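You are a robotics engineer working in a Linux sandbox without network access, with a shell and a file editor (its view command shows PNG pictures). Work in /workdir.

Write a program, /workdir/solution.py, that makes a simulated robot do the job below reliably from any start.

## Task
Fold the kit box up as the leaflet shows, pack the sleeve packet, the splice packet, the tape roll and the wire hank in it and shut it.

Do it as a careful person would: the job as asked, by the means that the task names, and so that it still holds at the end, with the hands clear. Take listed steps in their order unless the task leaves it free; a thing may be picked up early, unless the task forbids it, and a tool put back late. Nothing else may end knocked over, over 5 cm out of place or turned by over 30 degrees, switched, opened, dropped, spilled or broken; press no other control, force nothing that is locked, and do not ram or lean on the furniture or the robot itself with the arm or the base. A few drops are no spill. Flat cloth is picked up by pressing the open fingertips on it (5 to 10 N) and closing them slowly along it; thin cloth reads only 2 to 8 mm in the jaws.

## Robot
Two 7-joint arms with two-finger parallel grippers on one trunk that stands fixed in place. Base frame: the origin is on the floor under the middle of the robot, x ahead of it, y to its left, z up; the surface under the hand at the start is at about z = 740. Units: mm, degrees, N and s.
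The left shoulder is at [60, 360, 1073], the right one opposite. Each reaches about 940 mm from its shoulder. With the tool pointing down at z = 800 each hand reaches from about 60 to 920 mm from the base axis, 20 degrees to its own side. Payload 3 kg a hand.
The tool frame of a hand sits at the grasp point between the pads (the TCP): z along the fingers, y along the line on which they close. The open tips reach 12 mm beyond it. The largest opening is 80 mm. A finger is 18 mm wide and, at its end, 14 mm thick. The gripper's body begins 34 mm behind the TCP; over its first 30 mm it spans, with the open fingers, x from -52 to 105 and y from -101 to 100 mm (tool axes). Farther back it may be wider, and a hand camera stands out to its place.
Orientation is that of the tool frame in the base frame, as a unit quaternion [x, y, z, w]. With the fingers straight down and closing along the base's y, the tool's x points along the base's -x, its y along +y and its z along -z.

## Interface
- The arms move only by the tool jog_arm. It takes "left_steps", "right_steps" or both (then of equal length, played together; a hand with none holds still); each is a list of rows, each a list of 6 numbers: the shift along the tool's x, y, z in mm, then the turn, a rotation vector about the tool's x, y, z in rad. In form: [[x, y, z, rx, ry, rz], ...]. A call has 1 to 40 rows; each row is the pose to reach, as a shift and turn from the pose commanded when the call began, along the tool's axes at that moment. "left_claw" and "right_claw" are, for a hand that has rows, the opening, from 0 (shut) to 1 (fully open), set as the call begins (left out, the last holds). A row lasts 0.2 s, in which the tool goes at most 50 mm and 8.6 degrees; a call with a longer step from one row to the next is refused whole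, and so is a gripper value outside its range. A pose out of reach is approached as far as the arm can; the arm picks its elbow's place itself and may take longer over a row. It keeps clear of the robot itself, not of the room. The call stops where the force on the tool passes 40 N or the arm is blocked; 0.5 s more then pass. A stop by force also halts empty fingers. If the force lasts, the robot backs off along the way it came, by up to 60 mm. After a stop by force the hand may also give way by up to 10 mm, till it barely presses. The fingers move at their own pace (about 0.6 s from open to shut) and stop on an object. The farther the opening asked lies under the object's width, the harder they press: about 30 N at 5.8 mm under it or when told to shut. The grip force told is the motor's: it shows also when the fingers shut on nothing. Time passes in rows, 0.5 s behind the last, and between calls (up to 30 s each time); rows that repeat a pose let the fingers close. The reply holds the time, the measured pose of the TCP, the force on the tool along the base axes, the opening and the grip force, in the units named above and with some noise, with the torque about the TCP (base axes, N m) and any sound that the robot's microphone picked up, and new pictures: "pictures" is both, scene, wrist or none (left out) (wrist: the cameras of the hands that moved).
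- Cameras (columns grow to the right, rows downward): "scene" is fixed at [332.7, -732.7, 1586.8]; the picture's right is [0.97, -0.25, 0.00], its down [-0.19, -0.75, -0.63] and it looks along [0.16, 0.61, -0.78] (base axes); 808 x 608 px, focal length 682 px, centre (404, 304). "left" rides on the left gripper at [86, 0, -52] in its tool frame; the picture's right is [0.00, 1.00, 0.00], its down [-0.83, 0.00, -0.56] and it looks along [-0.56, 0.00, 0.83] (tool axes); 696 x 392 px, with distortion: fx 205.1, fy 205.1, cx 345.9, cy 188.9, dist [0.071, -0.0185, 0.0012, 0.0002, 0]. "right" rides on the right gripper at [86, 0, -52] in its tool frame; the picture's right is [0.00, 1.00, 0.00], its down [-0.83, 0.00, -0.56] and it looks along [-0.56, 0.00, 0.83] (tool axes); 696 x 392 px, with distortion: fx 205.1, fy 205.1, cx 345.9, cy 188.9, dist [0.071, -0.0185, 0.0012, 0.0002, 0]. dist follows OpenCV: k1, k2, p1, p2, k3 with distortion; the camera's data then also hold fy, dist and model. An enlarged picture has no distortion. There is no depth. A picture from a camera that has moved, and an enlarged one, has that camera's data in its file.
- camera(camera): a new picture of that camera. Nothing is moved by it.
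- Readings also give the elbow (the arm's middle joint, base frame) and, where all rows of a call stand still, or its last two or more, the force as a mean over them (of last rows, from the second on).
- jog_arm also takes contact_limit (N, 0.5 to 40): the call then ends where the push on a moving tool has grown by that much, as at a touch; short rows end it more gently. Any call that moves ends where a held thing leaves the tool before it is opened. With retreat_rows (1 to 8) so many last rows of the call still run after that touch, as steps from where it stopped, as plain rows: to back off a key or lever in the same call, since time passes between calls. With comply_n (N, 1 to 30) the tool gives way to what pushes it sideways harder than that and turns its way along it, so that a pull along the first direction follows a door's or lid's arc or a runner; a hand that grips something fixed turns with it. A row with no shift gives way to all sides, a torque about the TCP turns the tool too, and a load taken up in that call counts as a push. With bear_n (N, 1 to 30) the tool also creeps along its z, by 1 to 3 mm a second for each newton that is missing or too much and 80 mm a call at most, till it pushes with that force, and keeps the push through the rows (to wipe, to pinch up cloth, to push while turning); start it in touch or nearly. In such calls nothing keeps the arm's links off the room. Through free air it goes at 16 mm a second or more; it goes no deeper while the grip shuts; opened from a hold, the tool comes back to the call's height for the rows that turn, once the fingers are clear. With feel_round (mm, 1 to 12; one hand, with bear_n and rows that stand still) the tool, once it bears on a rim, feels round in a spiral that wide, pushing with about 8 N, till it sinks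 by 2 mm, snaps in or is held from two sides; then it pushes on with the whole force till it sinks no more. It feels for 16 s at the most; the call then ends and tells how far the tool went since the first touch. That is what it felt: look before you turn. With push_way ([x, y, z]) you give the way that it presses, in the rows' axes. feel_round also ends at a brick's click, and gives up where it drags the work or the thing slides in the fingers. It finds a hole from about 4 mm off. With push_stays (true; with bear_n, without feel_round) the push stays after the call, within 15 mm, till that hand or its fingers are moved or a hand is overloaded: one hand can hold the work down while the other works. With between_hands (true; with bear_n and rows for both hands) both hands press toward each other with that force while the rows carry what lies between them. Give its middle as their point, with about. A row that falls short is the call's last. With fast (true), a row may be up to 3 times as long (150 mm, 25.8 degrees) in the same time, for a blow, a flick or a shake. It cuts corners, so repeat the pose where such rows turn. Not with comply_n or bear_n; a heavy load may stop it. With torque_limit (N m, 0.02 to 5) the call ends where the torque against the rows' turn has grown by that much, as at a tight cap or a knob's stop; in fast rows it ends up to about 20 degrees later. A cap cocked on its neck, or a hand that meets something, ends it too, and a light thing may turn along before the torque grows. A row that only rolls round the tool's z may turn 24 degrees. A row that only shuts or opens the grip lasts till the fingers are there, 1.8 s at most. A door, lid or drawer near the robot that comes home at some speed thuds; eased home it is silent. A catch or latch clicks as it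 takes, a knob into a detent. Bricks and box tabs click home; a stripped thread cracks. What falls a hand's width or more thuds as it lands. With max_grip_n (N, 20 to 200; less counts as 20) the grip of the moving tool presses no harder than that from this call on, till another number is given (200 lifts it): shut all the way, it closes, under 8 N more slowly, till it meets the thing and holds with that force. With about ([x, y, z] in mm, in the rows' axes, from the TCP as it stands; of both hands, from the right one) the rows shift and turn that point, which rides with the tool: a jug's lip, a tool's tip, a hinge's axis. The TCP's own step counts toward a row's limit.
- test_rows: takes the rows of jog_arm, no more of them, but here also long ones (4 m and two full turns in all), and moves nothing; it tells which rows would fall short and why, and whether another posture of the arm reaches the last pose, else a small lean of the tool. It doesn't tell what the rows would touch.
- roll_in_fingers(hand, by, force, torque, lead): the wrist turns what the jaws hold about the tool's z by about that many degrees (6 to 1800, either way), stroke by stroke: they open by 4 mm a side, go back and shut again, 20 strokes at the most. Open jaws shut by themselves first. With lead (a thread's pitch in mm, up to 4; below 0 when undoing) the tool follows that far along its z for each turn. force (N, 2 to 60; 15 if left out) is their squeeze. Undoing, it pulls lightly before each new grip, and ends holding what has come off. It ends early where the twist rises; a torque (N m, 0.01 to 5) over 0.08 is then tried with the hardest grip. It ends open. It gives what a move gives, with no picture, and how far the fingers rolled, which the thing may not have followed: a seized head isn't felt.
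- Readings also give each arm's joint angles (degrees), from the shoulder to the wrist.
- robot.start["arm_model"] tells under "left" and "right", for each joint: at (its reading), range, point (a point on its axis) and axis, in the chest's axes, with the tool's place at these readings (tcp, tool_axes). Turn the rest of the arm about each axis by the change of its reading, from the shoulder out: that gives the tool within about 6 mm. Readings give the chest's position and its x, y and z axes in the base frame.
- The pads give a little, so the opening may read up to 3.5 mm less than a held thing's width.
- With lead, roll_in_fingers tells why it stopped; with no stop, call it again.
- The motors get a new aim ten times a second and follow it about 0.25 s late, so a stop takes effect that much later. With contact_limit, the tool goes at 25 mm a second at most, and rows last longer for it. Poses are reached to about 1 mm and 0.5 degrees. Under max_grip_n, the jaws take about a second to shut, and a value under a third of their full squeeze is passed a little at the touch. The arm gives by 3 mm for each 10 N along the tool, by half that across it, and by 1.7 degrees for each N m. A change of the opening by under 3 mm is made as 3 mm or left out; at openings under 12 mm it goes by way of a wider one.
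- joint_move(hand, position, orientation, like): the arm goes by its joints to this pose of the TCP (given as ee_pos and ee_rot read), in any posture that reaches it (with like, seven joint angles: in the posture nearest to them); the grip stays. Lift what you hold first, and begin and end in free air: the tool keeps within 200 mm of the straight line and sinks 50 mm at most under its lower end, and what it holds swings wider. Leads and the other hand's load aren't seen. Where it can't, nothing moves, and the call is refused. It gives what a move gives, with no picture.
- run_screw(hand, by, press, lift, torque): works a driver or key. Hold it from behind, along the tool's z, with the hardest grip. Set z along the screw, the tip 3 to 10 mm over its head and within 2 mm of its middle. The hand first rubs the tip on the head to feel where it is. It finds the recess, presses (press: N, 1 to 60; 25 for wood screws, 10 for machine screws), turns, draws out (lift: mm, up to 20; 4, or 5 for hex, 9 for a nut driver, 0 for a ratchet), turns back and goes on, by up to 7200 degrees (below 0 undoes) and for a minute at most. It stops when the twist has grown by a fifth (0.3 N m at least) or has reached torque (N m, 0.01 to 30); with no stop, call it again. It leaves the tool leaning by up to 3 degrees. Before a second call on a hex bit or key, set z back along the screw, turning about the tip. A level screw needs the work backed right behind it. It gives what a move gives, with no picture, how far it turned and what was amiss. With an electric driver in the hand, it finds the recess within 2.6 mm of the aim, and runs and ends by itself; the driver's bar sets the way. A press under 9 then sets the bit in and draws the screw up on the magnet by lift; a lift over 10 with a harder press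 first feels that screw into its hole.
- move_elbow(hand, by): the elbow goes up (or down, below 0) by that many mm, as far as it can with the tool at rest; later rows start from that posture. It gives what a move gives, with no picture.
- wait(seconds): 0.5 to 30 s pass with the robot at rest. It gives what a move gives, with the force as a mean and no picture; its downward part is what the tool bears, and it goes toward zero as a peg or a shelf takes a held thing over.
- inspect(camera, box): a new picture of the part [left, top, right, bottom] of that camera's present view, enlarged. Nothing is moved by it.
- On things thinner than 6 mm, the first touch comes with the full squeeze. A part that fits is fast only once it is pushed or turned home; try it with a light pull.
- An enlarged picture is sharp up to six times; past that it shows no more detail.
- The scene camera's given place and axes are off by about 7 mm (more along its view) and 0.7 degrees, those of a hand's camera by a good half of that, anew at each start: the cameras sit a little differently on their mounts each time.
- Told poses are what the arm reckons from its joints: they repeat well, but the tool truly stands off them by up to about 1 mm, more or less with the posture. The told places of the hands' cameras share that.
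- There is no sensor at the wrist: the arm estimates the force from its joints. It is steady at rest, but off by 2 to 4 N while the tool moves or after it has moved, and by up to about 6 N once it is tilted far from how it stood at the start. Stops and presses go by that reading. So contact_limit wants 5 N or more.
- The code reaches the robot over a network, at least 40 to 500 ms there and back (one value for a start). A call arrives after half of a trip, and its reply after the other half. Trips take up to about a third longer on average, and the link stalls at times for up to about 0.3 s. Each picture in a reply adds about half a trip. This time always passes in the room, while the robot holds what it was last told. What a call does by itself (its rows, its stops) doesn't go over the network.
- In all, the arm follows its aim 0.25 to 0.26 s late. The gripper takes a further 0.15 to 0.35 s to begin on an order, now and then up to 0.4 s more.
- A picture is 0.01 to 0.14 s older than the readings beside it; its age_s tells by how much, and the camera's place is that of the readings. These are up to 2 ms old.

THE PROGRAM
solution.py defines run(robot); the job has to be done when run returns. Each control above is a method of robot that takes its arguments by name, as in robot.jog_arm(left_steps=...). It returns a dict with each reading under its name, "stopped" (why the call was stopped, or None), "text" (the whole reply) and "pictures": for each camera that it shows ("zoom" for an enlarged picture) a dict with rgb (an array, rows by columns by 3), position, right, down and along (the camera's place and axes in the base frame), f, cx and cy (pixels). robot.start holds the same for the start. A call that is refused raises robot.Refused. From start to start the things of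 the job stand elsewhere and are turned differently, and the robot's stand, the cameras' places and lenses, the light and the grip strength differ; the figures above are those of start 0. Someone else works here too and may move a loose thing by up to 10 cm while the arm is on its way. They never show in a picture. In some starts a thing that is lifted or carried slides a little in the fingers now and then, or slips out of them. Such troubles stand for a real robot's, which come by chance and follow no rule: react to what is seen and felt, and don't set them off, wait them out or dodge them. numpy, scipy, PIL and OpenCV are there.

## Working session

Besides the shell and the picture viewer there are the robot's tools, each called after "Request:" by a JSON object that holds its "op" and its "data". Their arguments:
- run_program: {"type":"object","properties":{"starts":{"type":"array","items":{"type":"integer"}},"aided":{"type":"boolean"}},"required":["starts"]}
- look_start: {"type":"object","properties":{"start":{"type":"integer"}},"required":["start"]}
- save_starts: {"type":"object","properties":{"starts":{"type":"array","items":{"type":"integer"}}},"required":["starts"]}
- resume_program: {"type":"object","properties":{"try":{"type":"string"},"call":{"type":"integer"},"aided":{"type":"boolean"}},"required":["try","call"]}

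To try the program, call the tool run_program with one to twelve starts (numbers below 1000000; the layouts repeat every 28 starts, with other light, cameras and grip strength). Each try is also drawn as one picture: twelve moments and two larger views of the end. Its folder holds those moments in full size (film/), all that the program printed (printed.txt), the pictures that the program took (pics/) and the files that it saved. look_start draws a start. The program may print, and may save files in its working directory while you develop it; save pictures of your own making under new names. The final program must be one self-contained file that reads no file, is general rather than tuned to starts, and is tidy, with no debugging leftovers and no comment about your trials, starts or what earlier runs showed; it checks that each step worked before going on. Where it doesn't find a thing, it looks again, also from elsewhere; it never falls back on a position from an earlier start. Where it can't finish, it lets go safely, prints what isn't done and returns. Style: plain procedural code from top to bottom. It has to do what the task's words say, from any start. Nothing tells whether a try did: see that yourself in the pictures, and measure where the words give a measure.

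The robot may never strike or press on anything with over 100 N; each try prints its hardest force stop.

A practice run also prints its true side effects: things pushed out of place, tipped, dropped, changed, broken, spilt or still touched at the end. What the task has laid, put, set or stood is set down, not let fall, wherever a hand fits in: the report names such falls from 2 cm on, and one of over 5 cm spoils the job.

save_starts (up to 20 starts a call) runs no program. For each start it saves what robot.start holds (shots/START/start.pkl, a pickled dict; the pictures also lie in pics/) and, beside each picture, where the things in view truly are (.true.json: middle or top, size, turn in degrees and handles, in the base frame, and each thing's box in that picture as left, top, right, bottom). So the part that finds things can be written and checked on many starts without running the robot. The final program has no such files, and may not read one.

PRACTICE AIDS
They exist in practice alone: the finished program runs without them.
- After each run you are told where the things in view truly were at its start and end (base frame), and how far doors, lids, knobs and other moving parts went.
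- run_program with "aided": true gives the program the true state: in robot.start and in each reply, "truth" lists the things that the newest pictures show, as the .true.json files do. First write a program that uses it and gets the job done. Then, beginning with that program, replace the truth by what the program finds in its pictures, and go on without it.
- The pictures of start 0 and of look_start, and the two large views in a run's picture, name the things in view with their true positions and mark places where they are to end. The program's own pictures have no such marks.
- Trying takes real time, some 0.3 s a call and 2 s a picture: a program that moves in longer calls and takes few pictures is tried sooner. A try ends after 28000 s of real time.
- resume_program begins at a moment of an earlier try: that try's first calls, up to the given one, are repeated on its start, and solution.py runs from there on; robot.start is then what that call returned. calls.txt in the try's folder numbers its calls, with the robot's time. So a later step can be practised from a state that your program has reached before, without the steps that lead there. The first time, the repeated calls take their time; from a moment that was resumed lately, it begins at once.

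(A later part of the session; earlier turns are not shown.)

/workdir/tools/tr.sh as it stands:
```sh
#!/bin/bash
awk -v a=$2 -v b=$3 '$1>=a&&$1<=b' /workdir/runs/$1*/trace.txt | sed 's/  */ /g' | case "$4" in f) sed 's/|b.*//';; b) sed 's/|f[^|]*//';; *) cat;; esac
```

```bash
cd /workdir; python tools/sm.py 076_start193; python tools/sm.py 076_start169; python tools/sm.py 076_start186; python tools/sm.py 076_start191;  python tools/sm.py 076_start195
```

```text
076_start193 [476 1 5] edge 355.0 ends [-620 625] leaf [735 105 14]; pick tap; put_ tap; pick sle; put_ sle; carr ; cal [529.9, -80.6, 0.2]; #57; l:Ls=7 Rs=1; l:Ls=13 Rs=7; ls:Ls=48; ls:Rs=46; bs:Rs=82 Rf=-1; bs:Ls=84; #178; te:Rf=87; te:Lf=89; te:Rb=87; te:Lb=90; #242; lf:F=14 T=7; 
  !!272 roll_front ('the inner wall is caught on the ears') Rs=85 Lf=102 Rf=105 F=90 T=67 I=25  |f [0.5 -76.4 55.8] F[-6 1 19] w43.7 |b [0.7 175.0 5.0] F[-5 2 20] w80.0
  ; 
  !!289 roll_front ('the inner wall is caught on the ears') Lf=97 Rf=98 F=90 T=68 I=24  |f [-0.2 -76.9 55.8] F[-6 0 18] w43.1 |b [0.5 175.4 5.1] F[-3 4 21] w80.0
  ; <307 STOP row 5 (right hand): passed its limit at 45 N (the r>; 
  !!307 roll_front ('a move was stopped: stopped in row 5 (right hand): the force on the tool passed its limit at 45 N (the readings are from after Rf=89 F=85 T=50 I=18  |f [-0.5 -81.4 36.9] F[-2 -1 4] w40.6 |b [1.0 17
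  ; <325 STOP row 5 (right hand): passed its limit at 45 N (the r>; 
  !!325 roll_front ('a move was stopped: stopped in row 5 (right hand): the force on the tool passed its limit at 45 N (the readings are from after Rf=88 F=85 T=50 I=18  |f [0.8 -83.5 37.1] F[-2 -1 5] w40.6 |b [1.1 174
  ; rf:Rs=86 Lf=88 F=75 T=66 I=38; <377 STOP row 4 (right hand): the held thing left the tool; t>; <384 STOP row 5 (right hand): the held thing left the tool; t>; rf:Ls=88 Rs=89 Lf=90 Rf=90 F=88 T=76 I=76  tilt2; <395 SOUND heard: click, click>; st:F=90 T=89 I=90; gt:w9.6 Ls=89 I=92; #408; rb:; tw:Rw=56; tw:T=88 L=-3 Lw=57 Fl=-8; ff:I=90 Fl=58; bw:Rw=90; bw:Lw=88; #505; pick tap; pack tap; pick spl; pack spl; pick sle; pack sle; pick wir; pack wir; #595; pl:T=89 B=26; cl:B=50 L=45; t:Rb=90 B=88 L=93 Fl=86; #664 DONE t1446
076_start169 [553 40 -6] edge 350.0 ends [-620 625] leaf [800 10 5]; pick tap; put_ tap; carr ; cal [535.9, 80.0, -0.2]; #42; l:Ls=1 Rs=7; l:Ls=7 Rs=11; ls:Rs=45; ls:Ls=46; bs:Ls=82 Lf=-1 Lb=-1; bs:Rs=82; #164; te:Lf=87; te:Rf=89; te:Lb=86 F=-1; te:Rb=90; #230; lf:F=19 T=1 I=1; <263 STOP row 6 (left hand): passed its limit at 42 N (the re>; 
  !!263 roll_front ('a move was stopped: stopped in row 6 (left hand): the force on the tool passed its limit at 42 N (the readings are from after Ls=84 Lf=95 Rf=97 F=90 T=53 I=53  |f [3.3 -76.6 46.5] F[-2 0 3] w49.7 |
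  ; <289 STOP row 6 (left hand): the held thing left the tool; th>; rf:Rs=88 Lf=90 Rf=90 F=88 T=81 I=70; <293 STOP row 2 (left hand): the held thing left the tool; th>; <302 SOUND heard: click, click>; st:F=90 T=90 I=89; gt:w9.6 Ls=89 I=90; #316; rb:; tw:Lw=56; tw:Rw=56; ff:Fl=58; bw:Lw=90; bw:Rw=88; #413; pick tap; pack tap; pick spl; pack spl; pick sle; pack sle; pick wir; pack wir; #491; pl:B=22; cl:B=37 L=32 Fl=47; t:Rs=90 Lb=90 B=88 L=94 Fl=86; #559 DONE t1128
076_start186 [483 -86 2] edge 255.0 ends [-635 565] leaf [675 -10 -15]; pick sle; put_ sle; pick wir; put_ wir; carr ; cal [422.3, -80.4, -0.1]; #57; l:Ls=7 Rs=1; l:Ls=16 Rs=6; ls:Ls=46; ls:Rs=46; bs:Rs=81 Rf=-1 Rb=-1; bs:Ls=85; #181; te:Rf=87; te:Lf=88; te:Rb=87; te:Lb=90; #245; lf:F=3 T=3 I=-2; lf:F=18 T=6 I=1; <298 STOP row 6 (right hand): the held thing left the tool; t>; <302 STOP row 3 (right hand): the held thing left the tool; t>; rf:Ls=89 Rs=90 Lf=90 Rf=90 F=88 T=84 I=68; <306 STOP row 1 (right hand): the held thing left the tool; t>; <316 SOUND heard: click, click>; st:F=90 T=90 I=89; gt:w9.7 I=90; #329; rb:; tw:Rw=56; tw:B=32 Lw=56; ff:Fl=59; bw:Rw=90; bw:Lw=89; #427; pick tap; pack tap; pick spl; pack spl; pick sle; pack sle; pick wir; pack wir; #503; pl:B=22; cl:B=50 L=45; (546 look n125 1.3% d[0 -5 -0]); t:Rb=90 B=88 L=94 Fl=86; #572 DONE t1174
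076_start191 [469 63 -29] edge 305.0 ends [-480 770] leaf [750 45 -8]; pick spl; put_ spl; pick sle; put_ sle; pick wir; put_ wir; carr ; cal [514.4, -81.0, 1.1]; #74; l:Ls=7 Rs=1; l:Ls=14 Rs=6; ls:Ls=48; ls:Rs=46; bs:Rs=81 Rf=-1 Rb=-1; bs:Ls=85; #194; te:Rf=87; te:Lf=90; te:Rb=88; te:Lb=89; #260; lf:F=16 T=9 I=1; rf:Rs=90 Rf=90 F=88 T=94 I=55; <312 SOUND heard: click, click>; st:F=90 T=91 I=88; gt:w9.6 Ls=89 I=90; #326; rb:; tw:Rw=56; tw:Lw=57; ff:T=90 Fl=59; bw:Rw=89; bw:Lw=90; #423; pick tap; pack tap; pick spl; pack spl; pick sle; pack sle; pick wir; pack wir; #514; pl:B=23; cl:B=50 L=45; t:Rb=90 B=88 L=93 Fl=86; #583 DONE t1343
076_start195 [658 -96 5] edge 450.0 ends [-685 565] leaf [820 10 3]; pick wir; <15 STOP row 5 (left hand): the held thing left the tool; th>; 
  !!16 put_aside left wire hank [605 -80 0] ('the wire hank has slipped out of the jaws')  |f [-130.3 -353.6 320.1] F[1 -1 -2] w79.9 |b [-58.2 559.0 39.0] F[0 1 1] w0.0
  ; carr d[20 -5 1]; carr ; cal [609.1, -82.0, -0.2]; #52; l:Ls=7 Rs=1; l:Ls=17 Rs=6; ls:Ls=45; ls:Rs=45; bs:Rs=82 Rf=-1 Rb=-1; bs:Ls=83; #176; te:Rf=87; te:Lf=90; te:Rb=87; te:Lb=89; #243; lf:F=13 T=5; rf:Ls=90 Rf=90 F=89 T=95 I=58  tilt2; <297 SOUND heard: click, click>; st:T=91 I=88; gt:w9.6 Rs=89 I=90; #312; rb:; tw:F=90 Rw=56; tw:Lw=56; ff:Fl=58; bw:Rw=89; bw:Lw=90; #408; pick tap; pack tap; pick spl; pack spl; pick sle; pack sle; pick wir; pack wir; #495; pl:B=24; cl:B=50 L=45; t:Rb=90 B=88 L=93 Fl=87; #564 DONE t1108
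```

```bash
cd /workdir && bash tools/tr.sh 076_start194 250 300 f
```

```text
250 480 press d[1 -2 -0] |f [-1.8 -130.6 149.3] F[0 1 -2] w80.1 
251 481 press d[1 -2 -0] |f [-1.9 -130.6 149.3] F[0 1 -2] w80.1 
252 485 roll_front d[1 -2 -0] |f [-0.6 -267.5 41.7] F[0 0 0] w50.0 
253 494 roll_front F=78 T=6 I=5 B=2 d[1 -2 -0] tilt2 |f [-0.1 -146.9 82.6] F[-2 -2 0] w50.0 
254 495 roll_front Rf=89 F=85 d[1 -2 -0] |f [-0.1 -136.0 84.4] F[-1 -1 0] w50.0 
255 498 roll_front Lf=112 Rf=106 F=92 T=60 I=12 B=-0 d[1 -2 -0] |f [-0.3 -86.9 64.4] F[0 -4 1] w49.3 
256 500 roll_front Rf=107 I=20 d[1 -2 -0] |f [0.7 -76.1 60.3] F[-2 -5 5] w49.3 
257 502 roll_front Lf=104 Rf=105 F=90 T=63 I=24 d[1 -2 -0] |f [0.8 -76.2 57.8] F[0 3 8] w46.2 
258 503 roll_front Ls=86 T=68 d[1 -2 -0] |f [0.8 -77.2 55.7] F[-3 1 17] w43.8 
259 505 roll_front d[1 -2 -0] |f [0.8 -76.8 55.2] F[-8 1 36] w43.8 
260 506 let_go d[1 -2 -0] |f [0.8 -76.9 55.2] F[-8 1 35] w43.8 
261 510 free_hand Rs=86 T=69 d[1 -2 -0] |f [0.9 -77.4 55.0] F[-10 0 36] w43.4 
262 515 free_hand Lf=89 Rf=87 F=51 T=39 I=11 d[-0 13 -0] |f [-0.7 -114.9 138.7] F[-1 -1 1] w63.0 
263 518 look d[-0 13 -0] |f [0.1 -130.7 149.2] F[-2 -1 0] w80.1 
266 520 hold_down d[1 -1 -0] |f [1.7 -144.2 149.3] F[-2 -2 0] w80.1 
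267 523 press d[1 -1 -0] |f [1.8 -144.2 149.2] F[-1 -2 0] w80.1 
268 526 press d[1 -1 -0] |f [1.7 -144.2 149.4] F[-1 -2 0] w80.1 
269 527 press d[1 -1 -0] |f [1.6 -144.2 149.4] F[-1 -2 0] w80.1 
270 530 roll_front d[1 -1 -0] |f [-0.4 -128.5 142.7] F[-2 1 -1] w50.0 
271 537 roll_front Rf=90 F=88 d[1 -1 -0] |f [0.1 -78.5 60.7] F[-2 -3 0] w50.0 
272 538 roll_front Ls=84 B=2 d[1 -1 -0] tilt2 |f [-0.4 -74.9 58.4] F[0 -2 0] w50.4 
273 540 roll_front d[1 -1 -0] |f [-0.2 -78.2 53.7] F[-1 -3 -1] w46.5 
274 542 roll_front Rf=91 B=-0 d[1 -1 -0] |f [-0.6 -79.7 48.0] F[0 -2 1] w42.7 
275 543 roll_front Lf=92 Rf=93 F=89 T=44 I=13 d[1 -1 -0] |f [-0.1 -78.7 41.4] F[-1 -3 3] w42.7 
276 545 roll_front Lf=89 Rf=89 F=86 T=47 I=17 d[1 -1 -0] |f [-0.1 -81.7 38.1] F[-8 -6 25] w40.9 
277 547 roll_front T=50 d[2 -0 -0] |f [0.4 -81.3 36.8] F[2 0 0] w40.6 
278 548 let_go d[2 -0 -0] |f [0.4 -81.3 36.8] F[0 -1 3] w40.6 
279 552 free_hand Rf=87 F=51 T=39 I=12 d[2 -0 -0] |f [-0.7 -110.3 136.8] F[0 0 -1] w60.5 
280 556 free_hand d[2 -0 -0] |f [-0.5 -110.4 136.6] F[0 0 -1] w60.5 
281 559 look d[2 -0 -0] |f [-0.2 -130.5 150.7] F[-1 -2 0] w79.4 
284 562 hold_down d[1 -2 -0] |f [-1.0 -132.5 150.8] F[-2 -1 1] w79.4 
285 564 press d[1 -2 -0] |f [-0.9 -132.5 150.7] F[-1 -1 1] w79.4 
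286 566 press d[1 -2 -0] |f [-1.1 -132.3 150.9] F[-1 -1 1] w79.4 
287 567 press d[1 -2 -0] |f [-0.5 -132.6 151.1] F[-1 -1 0] w79.4 
288 570 roll_front d[1 -2 -0] |f [0.2 -127.9 142.1] F[-2 0 -2] w49.7 
289 578 roll_front Rf=91 F=89 T=38 d[1 -2 -0] |f [-0.1 -78.1 60.4] F[-3 -4 -1] w49.7 
290 579 roll_front B=2 d[1 -2 -0] tilt2 |f [-0.1 -75.2 57.9] F[-1 -1 -1] w50.0 
291 581 roll_front Rf=90 F=88 B=1 d[1 -2 -0] |f [-0.7 -78.5 52.8] F[0 -3 -1] w46.2 
292 582 roll_front Rf=91 d[1 -2 -0] |f [0.3 -79.5 48.2] F[0 -3 -1] w43.4 
293 584 roll_front Rs=82 Lf=93 Rf=94 F=90 T=44 I=13 d[1 -2 -0] |f [-0.5 -78.3 40.9] F[1 -3 1] w43.4 
294 586 roll_front Lf=89 Rf=90 F=87 T=46 I=17 d[1 -2 -0] |f [0.2 -81.1 38.1] F[-8 -6 25] w40.9 
295 587 roll_front Rf=89 F=85 T=49 I=19 d[1 1 -0] |f [0.9 -80.9 36.9] F[0 -2 5] w40.6 
296 588 let_go d[1 1 -0] |f [0.9 -80.9 36.9] F[-1 -2 6] w40.6 
297 592 free_hand d[1 1 -0] |f [1.1 -80.9 36.9] F[-1 -2 7] w40.6 
298 596 free_hand Rf=87 F=51 T=39 I=12 d[1 10 -0] |f [1.2 -112.0 137.2] F[-2 0 -1] w60.5 
299 599 look d[1 10 -0] |f [-0.6 -130.3 150.7] F[-2 0 -2] w80.1 
```

```bash
cd /workdir && bash tools/tr.sh 076_start194 300 378 f | cut -c1-130; cat dev/hook.py | head -120
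```

```text
302 602 hold_down d[1 -2 -0] |f [-0.5 -141.9 150.4] F[-2 2 -2] w80.1 
303 604 press d[1 -2 -0] |f [-0.7 -142.1 150.5] F[-3 2 -1] w80.1 
304 606 press d[1 -2 -0] |f [-0.8 -142.2 150.7] F[-3 2 -1] w80.1 
305 608 press d[1 -2 -0] |f [-1.0 -142.1 150.8] F[-3 2 -1] w80.1 
306 611 roll_front d[1 -2 -0] |f [0.5 -128.5 142.1] F[-1 -1 -1] w50.0 
307 618 roll_front Lf=90 Rf=92 F=89 T=38 d[1 -2 -0] |f [0.2 -77.4 60.5] F[-2 -4 0] w50.4 
308 619 roll_front d[1 -2 -0] tilt2 |f [0.5 -74.3 57.7] F[0 -3 0] w50.4 
309 621 roll_front Lf=89 Rf=90 d[1 -2 -0] |f [0.1 -77.8 52.9] F[-3 -2 -1] w46.5 
310 622 roll_front Lf=91 Rf=92 d[1 -2 -0] |f [0.3 -78.9 47.4] F[0 -1 0] w43.0 
311 624 roll_front Lf=93 Rf=94 F=90 T=44 d[1 -2 -0] |f [0.5 -78.5 40.8] F[-1 -1 2] w43.0 
312 626 roll_front Lf=89 Rf=90 F=87 T=47 I=18 d[1 -2 -0] |f [0.9 -81.2 37.0] F[-6 -6 22] w41.6 
313 628 roll_front Rf=88 F=84 T=58 I=25 d[1 -2 -0] |f [1.1 -82.7 25.4] F[-7 -6 20] w43.8 
314 631 press_wall_top Rs=84 I=45 d[1 -2 -0] |f [1.0 -84.7 11.7] F[-6 -7 20] w40.9 
315 632 press_wall_top T=60 I=43 d[1 -2 -0] |f [1.2 -84.8 11.4] F[-8 -8 29] w40.9 
316 639 roll_front Ls=85 Rs=85 T=66 I=38 d[1 -2 -0] |f [1.1 -85.4 11.0] F[-7 -8 27] w40.6 
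317 640 roll_front Lf=88 F=76 d[1 -2 -0] |f [0.7 -86.0 15.9] F[-2 -10 -1] w40.6 
318 642 fold_front I=40 B=-2 d[1 4 -0] |f [0.2 -82.4 16.6] F[-1 0 -1] w39.5 
319 644 squeeze_front T=65 L=-1 d[1 1 -0] tilt2 |f [0.6 -85.2 15.4] F[-1 0 0] w39.5 
320 645 squeeze_front Ls=87 Lb=89 F=72 I=44 d[1 0 -0] tilt2 |f [0.5 -89.1 15.6] F[0 -2 0] w38.1 
321 646 squeeze_front Lf=89 Rf=90 F=74 I=39 B=-0 L=0 d[1 0 -0] |f [1.1 -92.1 19.4] F[-1 0 2] w47.6 
322 648 pinch Lf=87 Rf=87 F=68 T=27 I=87 B=-4 L=-1 d[1 8 -0] tilt3 |f [0.6 -93.5 17.6] F[-1 -1 -2] w31.8 
323 649 squeeze_front F=64 T=47 I=65 B=0 d[1 8 -0] |f [1.1 -92.1 18.2] F[-1 0 1] w41.6 
324 651 pinch F=66 T=14 I=100 B=-4 d[1 11 -0] tilt3 |f [0.6 -93.6 17.9] F[-1 -3 -1] w30.1 
325 652 squeeze_front F=61 T=39 I=74 B=0 d[1 11 -0] |f [1.0 -91.6 18.3] F[0 -1 2] w39.9 
326 653 pinch F=64 T=9 I=105 B=-4 d[1 13 -0] tilt3 |f [0.7 -93.5 18.5] F[-2 -2 2] w29.7 
327 654 squeeze_front F=59 T=35 I=79 B=0 d[2 12 -0] |f [1.1 -92.2 18.7] F[-2 0 1] w39.5 
328 656 pinch F=62 T=5 I=109 B=-4 d[2 14 -0] tilt3 |f [0.8 -93.8 18.4] F[-2 -3 2] w29.0 
329 657 let_go T=4 I=110 d[2 14 -0] tilt3 |f [0.8 -93.9 18.4] F[-2 -3 2] w29.0 
330 660 free_hand Rs=87 T=-1 I=115 d[1 15 -0] tilt4 |f [0.9 -93.3 18.1] F[-1 -3 1] w28.0 
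331 665 free_hand F=51 T=20 I=66 B=-0 L=0 d[1 17 -0] |f [0.5 -107.2 126.9] F[-1 0 0] w47.9 
332 668 look d[1 17 -0] |f [0.5 -130.2 149.6] F[-1 -2 -2] w79.8 
335 671 hold_down d[1 -0 0] |f [1.6 -147.2 149.5] F[0 -1 -1] w79.8 
336 673 press d[1 -0 0] |f [1.6 -147.5 149.4] F[0 -1 -1] w79.8 
337 675 press d[1 -1 0] |f [1.3 -147.3 149.6] F[0 0 -1] w79.8 
338 676 press d[1 -1 0] |f [1.2 -147.5 149.7] F[0 -1 -2] w79.8 
339 680 roll_front d[1 -1 0] |f [-1.2 -128.8 142.3] F[-1 0 0] w50.0 
340 687 roll_front Lf=89 Rf=89 F=87 d[1 -1 0] |f [-0.5 -78.3 60.6] F[-2 -2 -1] w50.0 
341 688 roll_front Ls=84 F=88 T=23 I=73 d[1 -1 0] |f [-0.4 -75.6 57.2] F[0 -2 0] w50.0 
342 690 roll_front T=25 I=76 d[1 -1 0] |f [-0.8 -78.2 53.0] F[-1 -2 1] w46.2 
343 691 roll_front T=28 I=83 d[1 -1 0] |f [-0.9 -79.4 47.8] F[-3 -1 0] w43.0 
344 693 roll_front Rs=82 T=29 I=91 d[1 -1 0] |f [-1.0 -79.0 40.0] F[-1 0 1] w43.0 
345 695 roll_front Rs=84 T=31 I=102 d[0 -0 0] |f [-0.9 -81.2 31.6] F[-2 -1 1] w37.4 
346 697 roll_front I=103 d[1 -0 0] |f [-0.0 -81.1 29.8] F[-1 -2 4] w37.1 
347 699 roll_front Ls=86 Rs=86 T=38 I=107 d[1 -2 0] |f [1.5 -84.5 24.5] F[-1 1 0] w33.6 
348 700 roll_front Lf=91 Rf=91 F=90 d[1 -2 0] |f [1.1 -83.5 20.7] F[1 -4 4] w33.9 
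349 703 press_wall_top T=50 I=101 d[1 -2 0] |f [1.0 -85.0 12.2] F[-4 -8 19] w33.9 
350 705 press_wall_top Ls=87 Rs=87 Lf=92 Rf=92 T=54 I=97 d[2 -2 0] |f [1.1 -84.8 11.8] F[-6 -9 28] w34.6 
351 706 press_wall_top T=58 I=93 d[2 -2 0] |f [1.3 -84.9 11.7] F[-8 -9 33] w35.0 
352 712 roll_front T=60 I=90 d[2 -2 0] |f [1.3 -84.8 11.4] F[-5 -9 31] w35.0 
353 714 roll_front Lf=90 Rf=89 F=89 T=49 I=101 d[1 -2 0] |f [0.9 -83.8 17.2] F[0 -4 -2] w33.6 
354 716 fold_front d[1 -0 0] |f [0.3 -82.3 17.3] F[-1 0 -1] w33.2 
355 716 squeeze_front I=110 d[1 1 0] |f [0.5 -85.6 15.9] F[-2 -1 -1] w24.5 
356 718 squeeze_front T=50 d[1 1 0] |f [0.3 -85.3 15.9] F[-2 0 -1] w24.1 
357 719 squeeze_front F=90 I=114 d[1 -0 0] |f [0.5 -89.3 16.1] F[0 -1 -1] w19.2 
358 720 squeeze_front I=108 d[1 -6 0] |f [0.2 -93.3 18.2] F[-1 1 -2] w29.7 
359 722 pinch T=58 I=122 d[1 2 0] |f [0.2 -92.7 18.9] F[-2 0 0] w10.5 
360 723 press d[1 3 0] |f [0.2 -92.6 18.8] F[-2 -1 1] w10.5 
361 725 press T=59 I=120 d[1 3 0] |f [0.1 -92.5 19.0] F[-2 0 0] w10.5 
362 727 press d[1 3 0] |f [0.1 -92.5 19.2] F[-1 0 1] w10.1 
363 729 snap_tabs L=1 d[1 -2 -1] |f [-1.1 -105.4 18.4] F[-1 18 -2] w26.6 
364 732 snap_tabs T=66 I=113 L=0 d[1 -2 0] |f [-0.2 -102.8 12.4] F[-5 -3 12] w24.5 
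365 733 press_wall_top T=70 I=109 d[1 -2 0] |f [-0.2 -102.5 12.1] F[-5 -4 15] w24.5 
366 734 press_wall_top T=79 I=100 d[1 -2 0] |f [0.1 -102.2 11.3] F[-6 -4 19] w24.1 
367 736 press_wall_top d[1 -2 0] |f [0.1 -102.1 11.1] F[-6 -3 23] w24.1 
368 737 snap_tabs T=80 I=99 d[1 -2 0] |f [0.1 -102.0 17.4] F[0 0 -3] w24.1 
369 740 snap_tabs d[1 -2 0] |f [-0.9 -93.2 74.6] F[-1 0 -1] w60.2 
370 741 ease_off d[1 1 0] |f [-0.3 -93.2 74.7] F[0 0 -1] w60.2 
371 742 ease_off Ls=89 Rs=89 d[1 1 0] |f [-0.3 -93.1 74.6] F[0 0 0] w60.2 
372 745 look d[1 1 0] |f [-0.2 -129.4 149.9] F[-1 -1 -3] w80.1 
375 750 straddle_front d[1 -1 0] |f [0.5 -93.5 70.4] F[-2 2 0] w39.9 
376 751 straddle_front d[1 -1 0] |f [-0.1 -93.5 34.3] F[-1 0 -1] w39.9 
377 753 pinch I=101 d[1 0 0] |f [-0.2 -93.6 33.7] F[0 0 -1] w9.4 
378 754 move_tray d[1 0 0] |f [-0.1 -93.6 34.6] F[0 -1 -1] w9.4 

# ================= development hooks (not part of the final program)
import pickle as _pk, traceback as _tb, time as _tm
_D=dict(calls=0,truth={},n=0,log=[],seen={},t=0,depth=0)
_NAMES={'Ls':'left side','Rs':'right side','Lf':'left front ear','Rf':'right front ear','Lb':'left back ear','Rb':'right back ear','F':'front wall','T':'wall top','I':'inner wall','B':'back wall','L':'lid','Lw':'left lid wing','Rw':'right lid wing','Fl':'lid flap'}
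def log(*a):
    with open('log.txt','a') as f: print('%3d %4.0f'%(_D['calls'],_D['t']),*a,file=f)
def truth_line():
    T=_D['truth']; o=[]
    for k,v in _NAMES.items():
        t=T.get('kit box '+v)
        if t and abs(t['now']-_D['seen'].get(k,0))>=1: _D['seen'][k]=t['now']; o.append('%s=%.0f'%(k,t['now']))
    t=T.get('kit box')
    if t and 'model' in state:
        d=np.array([*t['centre'][:2],wrap(t['yaw'],180)])-state['model']['place']
        o.append('d[%.0f %.0f %.0f]'%tuple(d)+(' tilt%.0f'%t['tilt'] if t.get('tilt',0)>1 else ''))
    return ' '.join(o)
def hand_line(*hs):
    return ' '.join('|%s %s F%s w%.1f'%(h[0],where(h).round(1).tolist(),force(h).round().astype(int).tolist(),reading(h,'gripper_width')) for h in hs).replace(', ',' ')
class _Spy:
    def __init__(s,r): s.r=r; s.start=r.start; s.Refused=r.Refused
    def __getattr__(s,name):
        def call(**k):
            _D['calls']+=1; r=getattr(s.r,name)(**k); _D['t']=r.get('time_s',_D['t'])
            for t in r.get('truth') or []: _D['truth'][t['name']]=t
            if r.get('stopped'): log('  STOP',r['stopped'].replace('the force on the tool ','')[11:62])
            for key in r:
                if 'out of reach' in key: log('  SHORT',key[:5],r[key])
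            for l in r['text'].split('\n'):
                if l.startswith('heard'): log('  SOUND',l[:80])
            if name=='camera':
                _D['n']+=1; p=dict(r['pictures'][k['camera']]); p['rgb']=cv2.imencode('.png',p['rgb'][...,::-1])[1]
                _pk.dump(dict(side=k['camera'],picture=p,truth=r.get('truth'),state={a:b for a,b in state.items() if a not in('robot','reply','bin')}),open('v%04d.pkl'%_D['calls'],'wb'))
            elif 'left_ee_pos' in r and 'model' in state:
                old=state.get('reply'); state['reply']=r
                with open('trace.txt','a') as f: print(_D['calls'],'%.0f'%_D['t'],[x.name for x in _tb.extract_stack() if x.name not in('call','move','wrapped','lift','wait')][-1],truth_trace(),hand_line(FRONT,BACK),file=f)
                with open('joints.txt','a') as f: print(_D['calls'],*[_short(np.array(r[h+k])) for h in SIDES for k in('_joint angles','_elbow')],file=f)
                state['reply']=old
            return r
        return call
def truth_trace():
    keep=_D['seen']; _D['seen']=_D.setdefault('seen2',{}); o=truth_line(); _D['seen']=keep; return o
def _short(a): return str(np.round(a).astype(int).tolist()).replace(',','') if isinstance(a,np.ndarray) else str(a) if isinstance(a,(str,int)) else '%.1f'%a if isinstance(a,float) else ''
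def _wrap(name,after=None,ckpt=False):
    f=globals().get(name)
    if not f: return
    def wrapped(*a,**k):
        if ckpt: _D['step']=name; _ckpt(name)
        try: r=f(*a,**k)
        except Exception as e:
            if not getattr(e,'told',0): log('  FAIL',name,*map(_short,a),repr(e)[:140],truth_line(),hand_line(FRONT,BACK)); e.told=1
            raise
        log(name,*map(_short,a),after(r,*a,**k) if after else '',truth_line()); return r
    globals()[name]=wrapped
def _ckpt(name):
    s={a:b for a,b in state.items() if a not in('robot','reply')}
    _pk.dump(s,open('c%04d_%s.pkl'%(_D['calls'],name),'wb'))
def _thing(r,views,name):
    t=_D['truth'].get(name); p=state['things'].get(name)
    return 'MISS' if not r else _short(p)+(' err'+_short(np.array([*(t['centre'][:2]-p[:2]),wrap(t['yaw']-p[2],180)*(name!='tape roll')])) if t else '')
def _look(r,*scans,**k): c,t=overlap(r); return ' '.join('%s:%.0f'%(n[:6] if isinstance(n,str) else n[0]+''.join('%+d'%i for i in n[1:]),fold(n)) for s in scans for n in s)+' n%d %.1f%%'%(_D.get('agree',0),100*t/c)
_fit=fit_box
def fit_box(*a,**k): _D['agree']=_fit(*a,**k); return _D['agree']
_STEPS=['lay_out','raise_sides','turn_ears_in','lock_front','shape_lid','pack','shut_lid']
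_wrap('find_thing',_thing); _wrap('look',_look); _wrap('choose_grasp',lambda r,*a:str(r and np.round(r).tolist()))
_wrap('survey',lambda r:'%s edge %s ends %s leaf %s'%(_short(state['model']['place']),state['edge'],_short(np.array(state['ends'])),_short(np.array(state['leaflet']))))
_wrap('calibrate',lambda r:'%s %s %s n%d'%(*[state['model'][k].round(1).tolist() for k in('place','left','right')],_D['agree']))
for _n in 'drag_clear carry_blank pick put_aside let_go lever lift_side bend_side twist_ear lift_front roll_front snap_tabs raise_back twist_wing fold_flap bend_wing pack_thing prop_lid crease_lid tuck press_lid'.split(): _wrap(_n)
_wrap('grip_tray',lambda r:'w%.1f'%reading(FRONT,'gripper_width'))
for _n in _STEPS: _wrap(_n,ckpt=True)
_att=attempt
def attempt(*a): _ckpt(_D.get('step','lay_out')); return _att(*a)
_run=run
def run(robot):
    robot=_Spy(robot)
    for t in robot.start.get('truth') or []: _D['truth'][t['name']]=t
    todo=_STEPS[_STEPS.index(_FROM):_STEPS.index(_TO)+1]
    for n in _STEPS:
        if n not in todo: globals()[n]=lambda:None
    if not _STATE:
        if _CODE: globals()['lay_out']=lambda:exec(_CODE,globals())
        return _run(robot)
    import base64,zlib; state['clicks']=0; state['cast']=dict.fromkeys(SIDES,np.zeros(2))
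    state.update(_pk.loads(zlib.decompress(base64.b64decode(_STATE))),robot=robot); _D['calls']=_CALL
    state['reply']=robot.wait(seconds=.5)
    if _CODE: return exec(_CODE,globals())
    for n in todo: globals()[n]()
```

```bash
cd /workdir && for r in 191 195 186 169 193; do echo == $r; grep roll_front runs/076_start$r/trace.txt | sed 's/  */ /g; s/|b.*//' | sed -n 2,11p | cut -c1-130; done
```

```text
== 191
285 614 roll_front F=71 T=16 I=6 B=2 d[-1 0 -0] |f [-0.3 -147.4 81.4] F[0 -2 1] w49.8 
286 615 roll_front F=80 d[-1 0 -0] |f [-0.3 -135.8 83.9] F[-1 -2 0] w49.8 
287 619 roll_front Lf=112 Rf=102 F=92 T=54 I=18 B=-0 d[-1 0 -0] |f [0.4 -88.0 64.4] F[-2 -8 4] w49.0 
288 621 roll_front Lf=114 Rf=104 T=56 I=26 d[-1 0 -0] |f [0.6 -75.5 59.9] F[1 -5 6] w49.4 
289 623 roll_front Lf=93 Rf=100 F=88 T=64 I=28 d[-1 0 -0] |f [0.8 -76.7 56.0] F[1 1 4] w46.7 
290 624 roll_front Rs=86 Rf=98 I=38 d[-1 0 -0] |f [0.2 -77.3 50.6] F[1 1 7] w44.0 
291 626 roll_front Rs=88 Rf=94 T=73 I=42 d[-1 0 -0] |f [0.5 -78.0 42.0] F[1 0 4] w43.0 
292 628 roll_front Rs=89 Lf=92 Rf=92 F=90 T=90 d[-1 0 -0] |f [-0.2 -79.6 30.6] F[1 -1 4] w37.1 
293 630 roll_front Lf=91 T=97 I=49 d[-1 0 -0] |f [0.7 -82.1 21.2] F[0 -4 5] w32.6 
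299 646 roll_front d[-1 0 -0] |f [0.8 -83.2 8.3] F[-6 -5 29] w32.6 
== 195
270 484 roll_front F=72 T=13 I=6 B=2 d[3 0 0] tilt2 |f [-0.8 -148.0 80.7] F[0 -3 -1] w49.6 
271 485 roll_front Rf=88 F=80 d[3 0 0] |f [-0.7 -136.4 84.2] F[0 -2 -2] w49.6 
272 488 roll_front Lf=115 Rf=108 F=93 T=60 I=11 B=-0 d[3 0 0] |f [-0.2 -87.7 63.2] F[1 -4 2] w49.6 
273 490 roll_front Rf=109 I=18 d[3 0 0] |f [0.6 -76.8 60.7] F[1 -6 6] w49.2 
274 491 roll_front Lf=109 I=24 d[3 0 0] |f [0.7 -75.5 58.2] F[1 1 9] w46.6 
275 493 roll_front Ls=86 F=91 T=66 I=28 d[3 0 0] |f [0.6 -75.8 53.3] F[-1 4 10] w44.0 
276 494 roll_front Lf=106 Rf=106 T=51 I=54 d[3 0 0] |f [0.5 -77.0 48.0] F[-3 -1 16] w42.9 
277 496 roll_front Ls=88 Lf=94 Rf=94 T=73 I=59 d[3 0 0] |f [0.6 -79.7 31.1] F[1 0 4] w37.4 
278 498 roll_front Ls=89 T=83 I=65 d[3 0 0] |f [0.1 -82.1 20.6] F[1 -3 6] w31.8 
285 512 roll_front d[3 0 0] |f [0.8 -83.9 8.1] F[-8 -9 31] w31.8 
== 186
290 530 roll_front F=74 T=11 I=5 B=1 d[1 -1 1] |f [-0.5 -147.3 80.8] F[1 -1 0] w49.2 
291 531 roll_front F=82 d[1 -1 1] |f [-0.6 -136.5 84.0] F[0 -1 -1] w49.2 
292 535 roll_front Lf=114 Rf=102 F=92 T=53 I=22 B=-0 d[1 -1 1] |f [0.1 -87.6 63.5] F[1 -6 2] w48.3 
293 536 roll_front Rf=104 I=30 d[1 -1 1] |f [-0.1 -75.6 59.3] F[1 -3 3] w48.6 
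294 538 roll_front Lf=94 Rf=100 F=89 T=60 I=32 d[1 -1 1] |f [-0.1 -76.9 55.0] F[-1 1 4] w46.7 
295 539 roll_front T=56 I=45 d[1 -1 1] |f [0.1 -77.2 51.0] F[1 4 6] w44.5 
296 541 roll_front Rf=94 F=90 T=59 I=55 d[1 -1 1] |f [-0.1 -78.0 41.6] F[2 1 4] w42.9 
297 542 roll_front Ls=86 T=62 I=71 d[1 -1 1] |f [-0.2 -80.2 30.4] F[3 0 4] w37.4 
298 545 roll_front Lf=91 Rf=91 I=86 d[1 -1 -0] |f [0.3 -82.7 20.7] F[1 -1 -2] w32.5 
299 546 roll_front d[1 -1 -0] |f [0.2 -82.1 19.8] F[0 -2 3] w32.5 
== 169
256 473 roll_front F=77 T=6 I=5 B=1 d[1 1 -0] |f [0.4 -147.0 81.3] F[-1 -2 1] w49.9 
257 474 roll_front Lf=89 F=85 d[1 1 -0] |f [0.4 -135.5 83.9] F[0 -3 0] w49.9 
258 478 roll_front Lf=115 Rf=117 F=93 T=60 I=11 B=-0 d[1 1 -0] |f [0.6 -87.0 63.4] F[-2 -5 4] w49.7 
259 479 roll_front T=64 I=14 d[1 1 -0] |f [1.4 -76.2 60.1] F[-1 -8 7] w49.2 
260 481 roll_front I=19 d[1 1 -0] |f [1.6 -75.0 58.1] F[-1 1 11] w46.8 
261 482 roll_front Ls=88 F=91 T=71 I=23 d[1 1 -0] |f [1.6 -76.2 52.9] F[-2 4 13] w43.7 
262 484 roll_front Lf=114 T=62 I=37 d[2 1 -0] |f [1.6 -76.3 50.1] F[-6 -1 27] w43.0 
263 486 roll_front Ls=84 Lf=95 Rf=97 T=53 I=53 d[2 1 -0] |f [3.3 -76.6 46.5] F[-2 0 3] w49.7 
275 508 roll_front d[1 1 -0] |f [-0.8 -129.2 142.6] F[1 0 0] w49.9 
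276 515 roll_front Lf=90 Rf=90 F=87 T=42 I=36 d[1 1 -0] |f [-0.4 -77.8 61.4] F[0 -2 -1] w50.2 
== 193
267 534 roll_front F=72 T=15 I=6 B=2 d[-0 -2 0] tilt2 |f [-0.4 -147.1 81.6] F[1 -3 1] w49.3 
268 535 roll_front F=81 d[-0 -2 0] |f [-0.4 -135.4 84.4] F[0 -3 0] w49.3 
269 538 roll_front Lf=113 Rf=105 F=92 T=58 I=14 B=-0 d[-0 -2 0] |f [-0.2 -86.8 64.3] F[-2 -6 5] w48.4 
270 540 roll_front Rf=106 I=21 d[-0 -2 0] |f [0.4 -75.0 60.0] F[0 -6 5] w48.7 
271 542 roll_front Lf=102 Rf=105 F=90 T=62 I=24 d[-0 -2 0] |f [0.4 -75.2 57.9] F[0 3 11] w46.2 
272 543 roll_front Rs=85 T=67 I=25 d[-0 -2 0] |f [0.5 -76.4 55.8] F[-6 1 19] w43.7 
283 568 roll_front d[-1 -1 0] |f [0.2 -266.4 41.0] F[0 0 0] w49.0 
284 577 roll_front F=60 T=39 d[-1 -1 0] |f [-0.6 -146.7 81.5] F[0 1 -1] w49.0 
285 578 roll_front F=66 T=40 d[-1 -1 0] |f [0.3 -134.4 83.8] F[0 -1 0] w49.0 
286 582 roll_front Lf=95 Rf=98 F=90 T=57 I=19 d[-1 -1 0] |f [-0.2 -84.4 63.1] F[1 -1 3] w49.0 
```

```bash
cd /workdir && grep -n "release_tray\|press_wall_top" runs/076_start194/trace.txt | sed 's/  */ /g; s/|b.*//' | tail -8 | cut -c1-130; bash tools/tr.sh 076_start194 558 575 f | cut -c1-130; ls runs/076_start194/c0* runs/076_start193/c02* runs/076_start169/c02* runs/076_start195/c02* | grep lock_front; for r in 191 186 169; do echo == $r; grep "press_wall_top\|snap_tabs" runs/076_start$r/trace.txt | sed 's/  */ /g; s/|b.*//' | cut -c1-130; done
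```

```text
320:365 733 press_wall_top T=70 I=109 d[1 -2 0] |f [-0.2 -102.5 12.1] F[-5 -4 15] w24.5 
321:366 734 press_wall_top T=79 I=100 d[1 -2 0] |f [0.1 -102.2 11.3] F[-6 -4 19] w24.1 
322:367 736 press_wall_top d[1 -2 0] |f [0.1 -102.1 11.1] F[-6 -3 23] w24.1 
369:419 867 release_tray T=74 d[2 -0 -0] |f [-0.3 -93.2 16.1] F[0 0 -1] w30.4 
370:420 869 press_wall_top d[2 -0 -0] |f [0.4 -93.0 11.3] F[-5 0 13] w30.4 
371:421 870 press_wall_top T=78 I=101 d[3 -0 -0] |f [0.5 -92.4 11.0] F[-6 1 21] w30.4 
372:422 874 release_tray d[3 -0 -0] |f [0.6 -92.6 11.0] F[-6 1 21] w30.4 
373:423 876 release_tray d[2 -0 -0] |f [-0.0 -93.5 100.2] F[-1 0 0] w30.4 
558 1169 straddle_front d[1 -1 -0] |f [-0.6 -93.1 69.5] F[0 1 0] w39.5 
559 1171 straddle_front d[1 -1 -0] |f [0.2 -93.0 34.2] F[0 -1 -2] w39.5 
560 1173 hold_tray d[1 1 -0] |f [-0.4 -93.0 33.9] F[0 -1 -2] w11.5 
561 1176 hold_tray d[1 1 -0] |f [-0.5 -93.2 103.6] F[-1 1 -3] w39.5 
562 1179 hold_down d[1 1 -0] |f [-0.1 -86.7 123.6] F[-1 0 -1] w49.7 
563 1180 press d[1 1 -0] |f [-0.7 -87.3 64.5] F[-2 0 0] w49.7 
564 1182 press d[1 1 -0] |f [0.1 -87.0 62.3] F[-3 2 9] w49.7 
565 1184 press d[1 1 -0] |f [0.1 -87.0 62.2] F[-5 1 16] w49.7 
566 1185 prop_lid d[1 1 -0] |f [0.1 -87.0 62.2] F[-4 2 16] w49.7 
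567 1186 pinch d[1 -0 -0] |f [0.4 -86.7 62.8] F[-1 1 0] w49.7 
568 1187 pinch d[1 -0 -0] |f [0.5 -86.8 62.5] F[-2 3 18] w49.7 
569 1194 prop_lid L=11 Fl=44 d[1 -0 -0] |f [0.6 -87.1 62.5] F[-2 2 18] w49.7 
570 1200 prop_lid d[1 -0 -0] |f [0.6 -87.2 62.4] F[-2 2 18] w49.7 
571 1204 prop_lid L=1 Fl=61 d[1 -1 -0] |f [0.6 -87.3 62.4] F[-2 2 18] w49.7 
572 1208 prop_lid L=-1 Fl=59 d[1 -1 -0] |f [0.6 -87.3 62.4] F[-2 2 18] w49.7 
573 1209 leave_tray d[1 -1 -0] |f [-0.6 -90.1 71.1] F[-3 -1 -1] w49.7 
574 1210 leave_tray B=23 d[1 -1 -0] |f [0.0 -250.5 84.6] F[-1 1 -1] w49.7 
575 1213 look d[1 -1 -0] |f [-0.5 -169.7 299.4] F[0 1 -2] w79.4 
runs/076_start169/c0230_lock_front.pkl
runs/076_start169/c0250_lock_front.pkl
runs/076_start169/c0269_lock_front.pkl
runs/076_start193/c0242_lock_front.pkl
runs/076_start193/c0261_lock_front.pkl
runs/076_start193/c0278_lock_front.pkl
runs/076_start193/c0295_lock_front.pkl
runs/076_start194/c0227_lock_front.pkl
runs/076_start194/c0246_lock_front.pkl
runs/076_start194/c0265_lock_front.pkl
runs/076_start194/c0283_lock_front.pkl
runs/076_start194/c0301_lock_front.pkl
runs/076_start194/c0334_lock_front.pkl
runs/076_start194/c0374_lock_front.pkl
runs/076_start195/c0243_lock_front.pkl
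runs/076_start195/c0263_lock_front.pkl
== 191
294 633 press_wall_top Rf=90 I=59 d[-1 0 -0] |f [0.5 -83.5 8.5] F[0 -4 10] w32.3 
295 635 press_wall_top d[-1 0 -0] |f [0.5 -83.4 8.4] F[-2 -5 17] w32.5 
296 636 press_wall_top d[-1 0 -0] |f [0.6 -83.3 8.4] F[-4 -6 22] w32.6 
297 638 press_wall_top d[-1 0 -0] |f [0.6 -83.1 8.3] F[-5 -6 25] w32.6 
298 639 press_wall_top d[-1 0 -0] |f [0.7 -83.2 8.3] F[-6 -5 30] w32.6 
311 669 snap_tabs T=76 I=104 B=-1 L=1 d[0 -4 -0] |f [-1.0 -106.3 18.6] F[-1 16 -2] w27.0 
312 672 snap_tabs Lf=91 T=81 I=98 B=-0 L=0 d[0 -3 -0] |f [0.7 -102.8 11.7] F[-2 -4 10] w24.3 
313 674 press_wall_top d[0 -3 -0] |f [0.8 -102.5 11.6] F[-3 -4 12] w24.2 
314 675 press_wall_top T=83 I=96 d[0 -3 -0] |f [1.1 -102.2 11.3] F[-4 -4 17] w24.2 
315 677 press_wall_top T=89 I=90 d[0 -3 -0] |f [1.3 -102.0 10.4] F[-6 -3 21] w24.2 
316 678 press_wall_top T=90 I=89 d[0 -3 -0] |f [1.3 -101.8 10.2] F[-7 -4 25] w24.2 
317 680 snap_tabs Lf=90 F=90 d[0 -3 -0] |f [-0.8 -101.8 17.5] F[0 0 -1] w24.2 
318 682 snap_tabs d[0 -3 -0] |f [0.1 -93.1 75.6] F[0 -1 -1] w60.2 
369 818 press_wall_top d[3 2 1] |f [-0.1 -91.8 10.2] F[-3 -1 11] w29.6 
370 820 press_wall_top d[3 2 1] |f [-0.0 -91.8 10.2] F[-6 -1 19] w29.6 
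371 821 press_wall_top F=90 d[3 2 1] |f [0.1 -91.4 10.2] F[-9 -2 25] w29.6 
== 186
300 549 press_wall_top Rs=88 Lf=92 Rf=92 T=68 d[1 -1 -0] |f [0.8 -84.1 11.1] F[-3 -6 21] w32.3 
301 550 press_wall_top Rs=88 T=80 I=74 d[1 -1 -0] |f [0.9 -83.8 9.6] F[0 -3 26] w33.2 
302 552 press_wall_top Lf=90 Rf=90 F=88 T=87 I=69 d[2 -1 -0] |f [1.9 -84.7 9.3] F[2 2 3] w33.2 
303 554 press_wall_top Rs=90 T=96 I=58 d[2 -1 -0] |f [1.8 -84.3 7.9] F[-2 -2 30] w34.0 
315 578 snap_tabs T=76 I=104 B=-1 L=1 d[1 -2 -0] |f [-0.9 -105.5 18.1] F[0 20 -1] w28.1 
316 580 snap_tabs Lf=90 Rf=90 T=81 I=98 B=-0 L=0 d[2 -2 -0] |f [0.1 -101.6 11.1] F[1 1 9] w24.1 
317 582 press_wall_top d[2 -2 -0] |f [0.2 -101.4 11.0] F[-1 1 11] w24.1 
318 583 press_wall_top T=87 I=93 d[2 -2 -0] |f [0.3 -100.9 10.0] F[-4 -1 19] w23.9 
319 584 press_wall_top T=90 I=89 d[2 -2 -0] |f [0.4 -100.7 9.6] F[-5 -2 24] w23.9 
320 585 snap_tabs F=90 d[1 -1 -0] |f [-0.3 -101.1 17.5] F[0 1 0] w24.3 
321 588 snap_tabs d[1 -1 -0] |f [-0.5 -92.7 74.9] F[2 0 1] w60.2 
372 708 press_wall_top d[1 0 0] |f [0.7 -93.2 9.8] F[-1 1 9] w29.6 
373 709 press_wall_top d[1 0 0] |f [0.6 -92.7 9.7] F[0 2 16] w29.6 
374 710 press_wall_top d[1 0 0] |f [0.6 -92.6 9.6] F[-2 2 22] w29.6 
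== 169
283 528 press_wall_top Lf=92 Rf=92 F=90 T=69 I=84 d[1 1 -0] |f [0.0 -83.4 10.9] F[-4 -2 17] w33.6 
284 529 press_wall_top Rs=88 T=77 I=77 d[1 1 -0] |f [-0.1 -83.7 10.1] F[-6 -1 22] w33.6 
285 530 press_wall_top Rs=89 Lf=90 Rf=90 F=89 T=92 I=63 d[1 1 -0] |f [0.1 -84.2 8.2] F[-4 -2 23] w33.6 
286 531 press_wall_top T=94 I=60 d[1 1 -0] |f [0.2 -84.0 7.9] F[-7 -3 25] w33.8 
287 532 press_wall_top T=96 I=58 d[1 1 -0] |f [0.2 -84.0 7.8] F[-7 -4 30] w34.1 
301 559 snap_tabs T=75 I=105 B=-1 L=1 d[2 4 -0] |f [-0.5 -105.5 18.0] F[-1 19 0] w26.4 
302 562 snap_tabs T=81 I=99 B=-0 L=0 d[2 4 -0] |f [0.8 -102.8 11.1] F[-3 -3 10] w23.8 
303 563 press_wall_top d[2 4 -0] |f [0.8 -102.8 11.1] F[-3 -3 10] w23.8 
304 564 press_wall_top Lf=91 Rf=91 T=83 I=97 d[2 4 -0] |f [0.9 -102.5 10.8] F[-4 -3 17] w23.8 
305 565 press_wall_top T=89 I=91 d[3 4 -0] |f [0.8 -102.2 10.3] F[-6 -4 21] w23.8 
306 566 press_wall_top T=90 I=89 d[3 4 -0] |f [0.9 -102.2 10.1] F[-7 -3 24] w23.8 
307 568 snap_tabs Lf=90 Rf=90 F=90 d[3 4 -0] |f [-0.3 -101.9 17.4] F[0 0 -1] w23.8 
308 570 snap_tabs d[3 3 -0] |f [-0.5 -93.0 74.8] F[0 0 -1] w59.8 
359 690 press_wall_top d[5 -0 0] |f [0.4 -93.0 9.7] F[-4 1 10] w29.5 
360 691 press_wall_top F=90 d[5 -0 0] |f [0.4 -92.8 9.7] F[-5 0 17] w29.5 
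361 692 press_wall_top d[5 -0 0] |f [0.4 -92.7 9.6] F[-6 1 21] w29.5 
```

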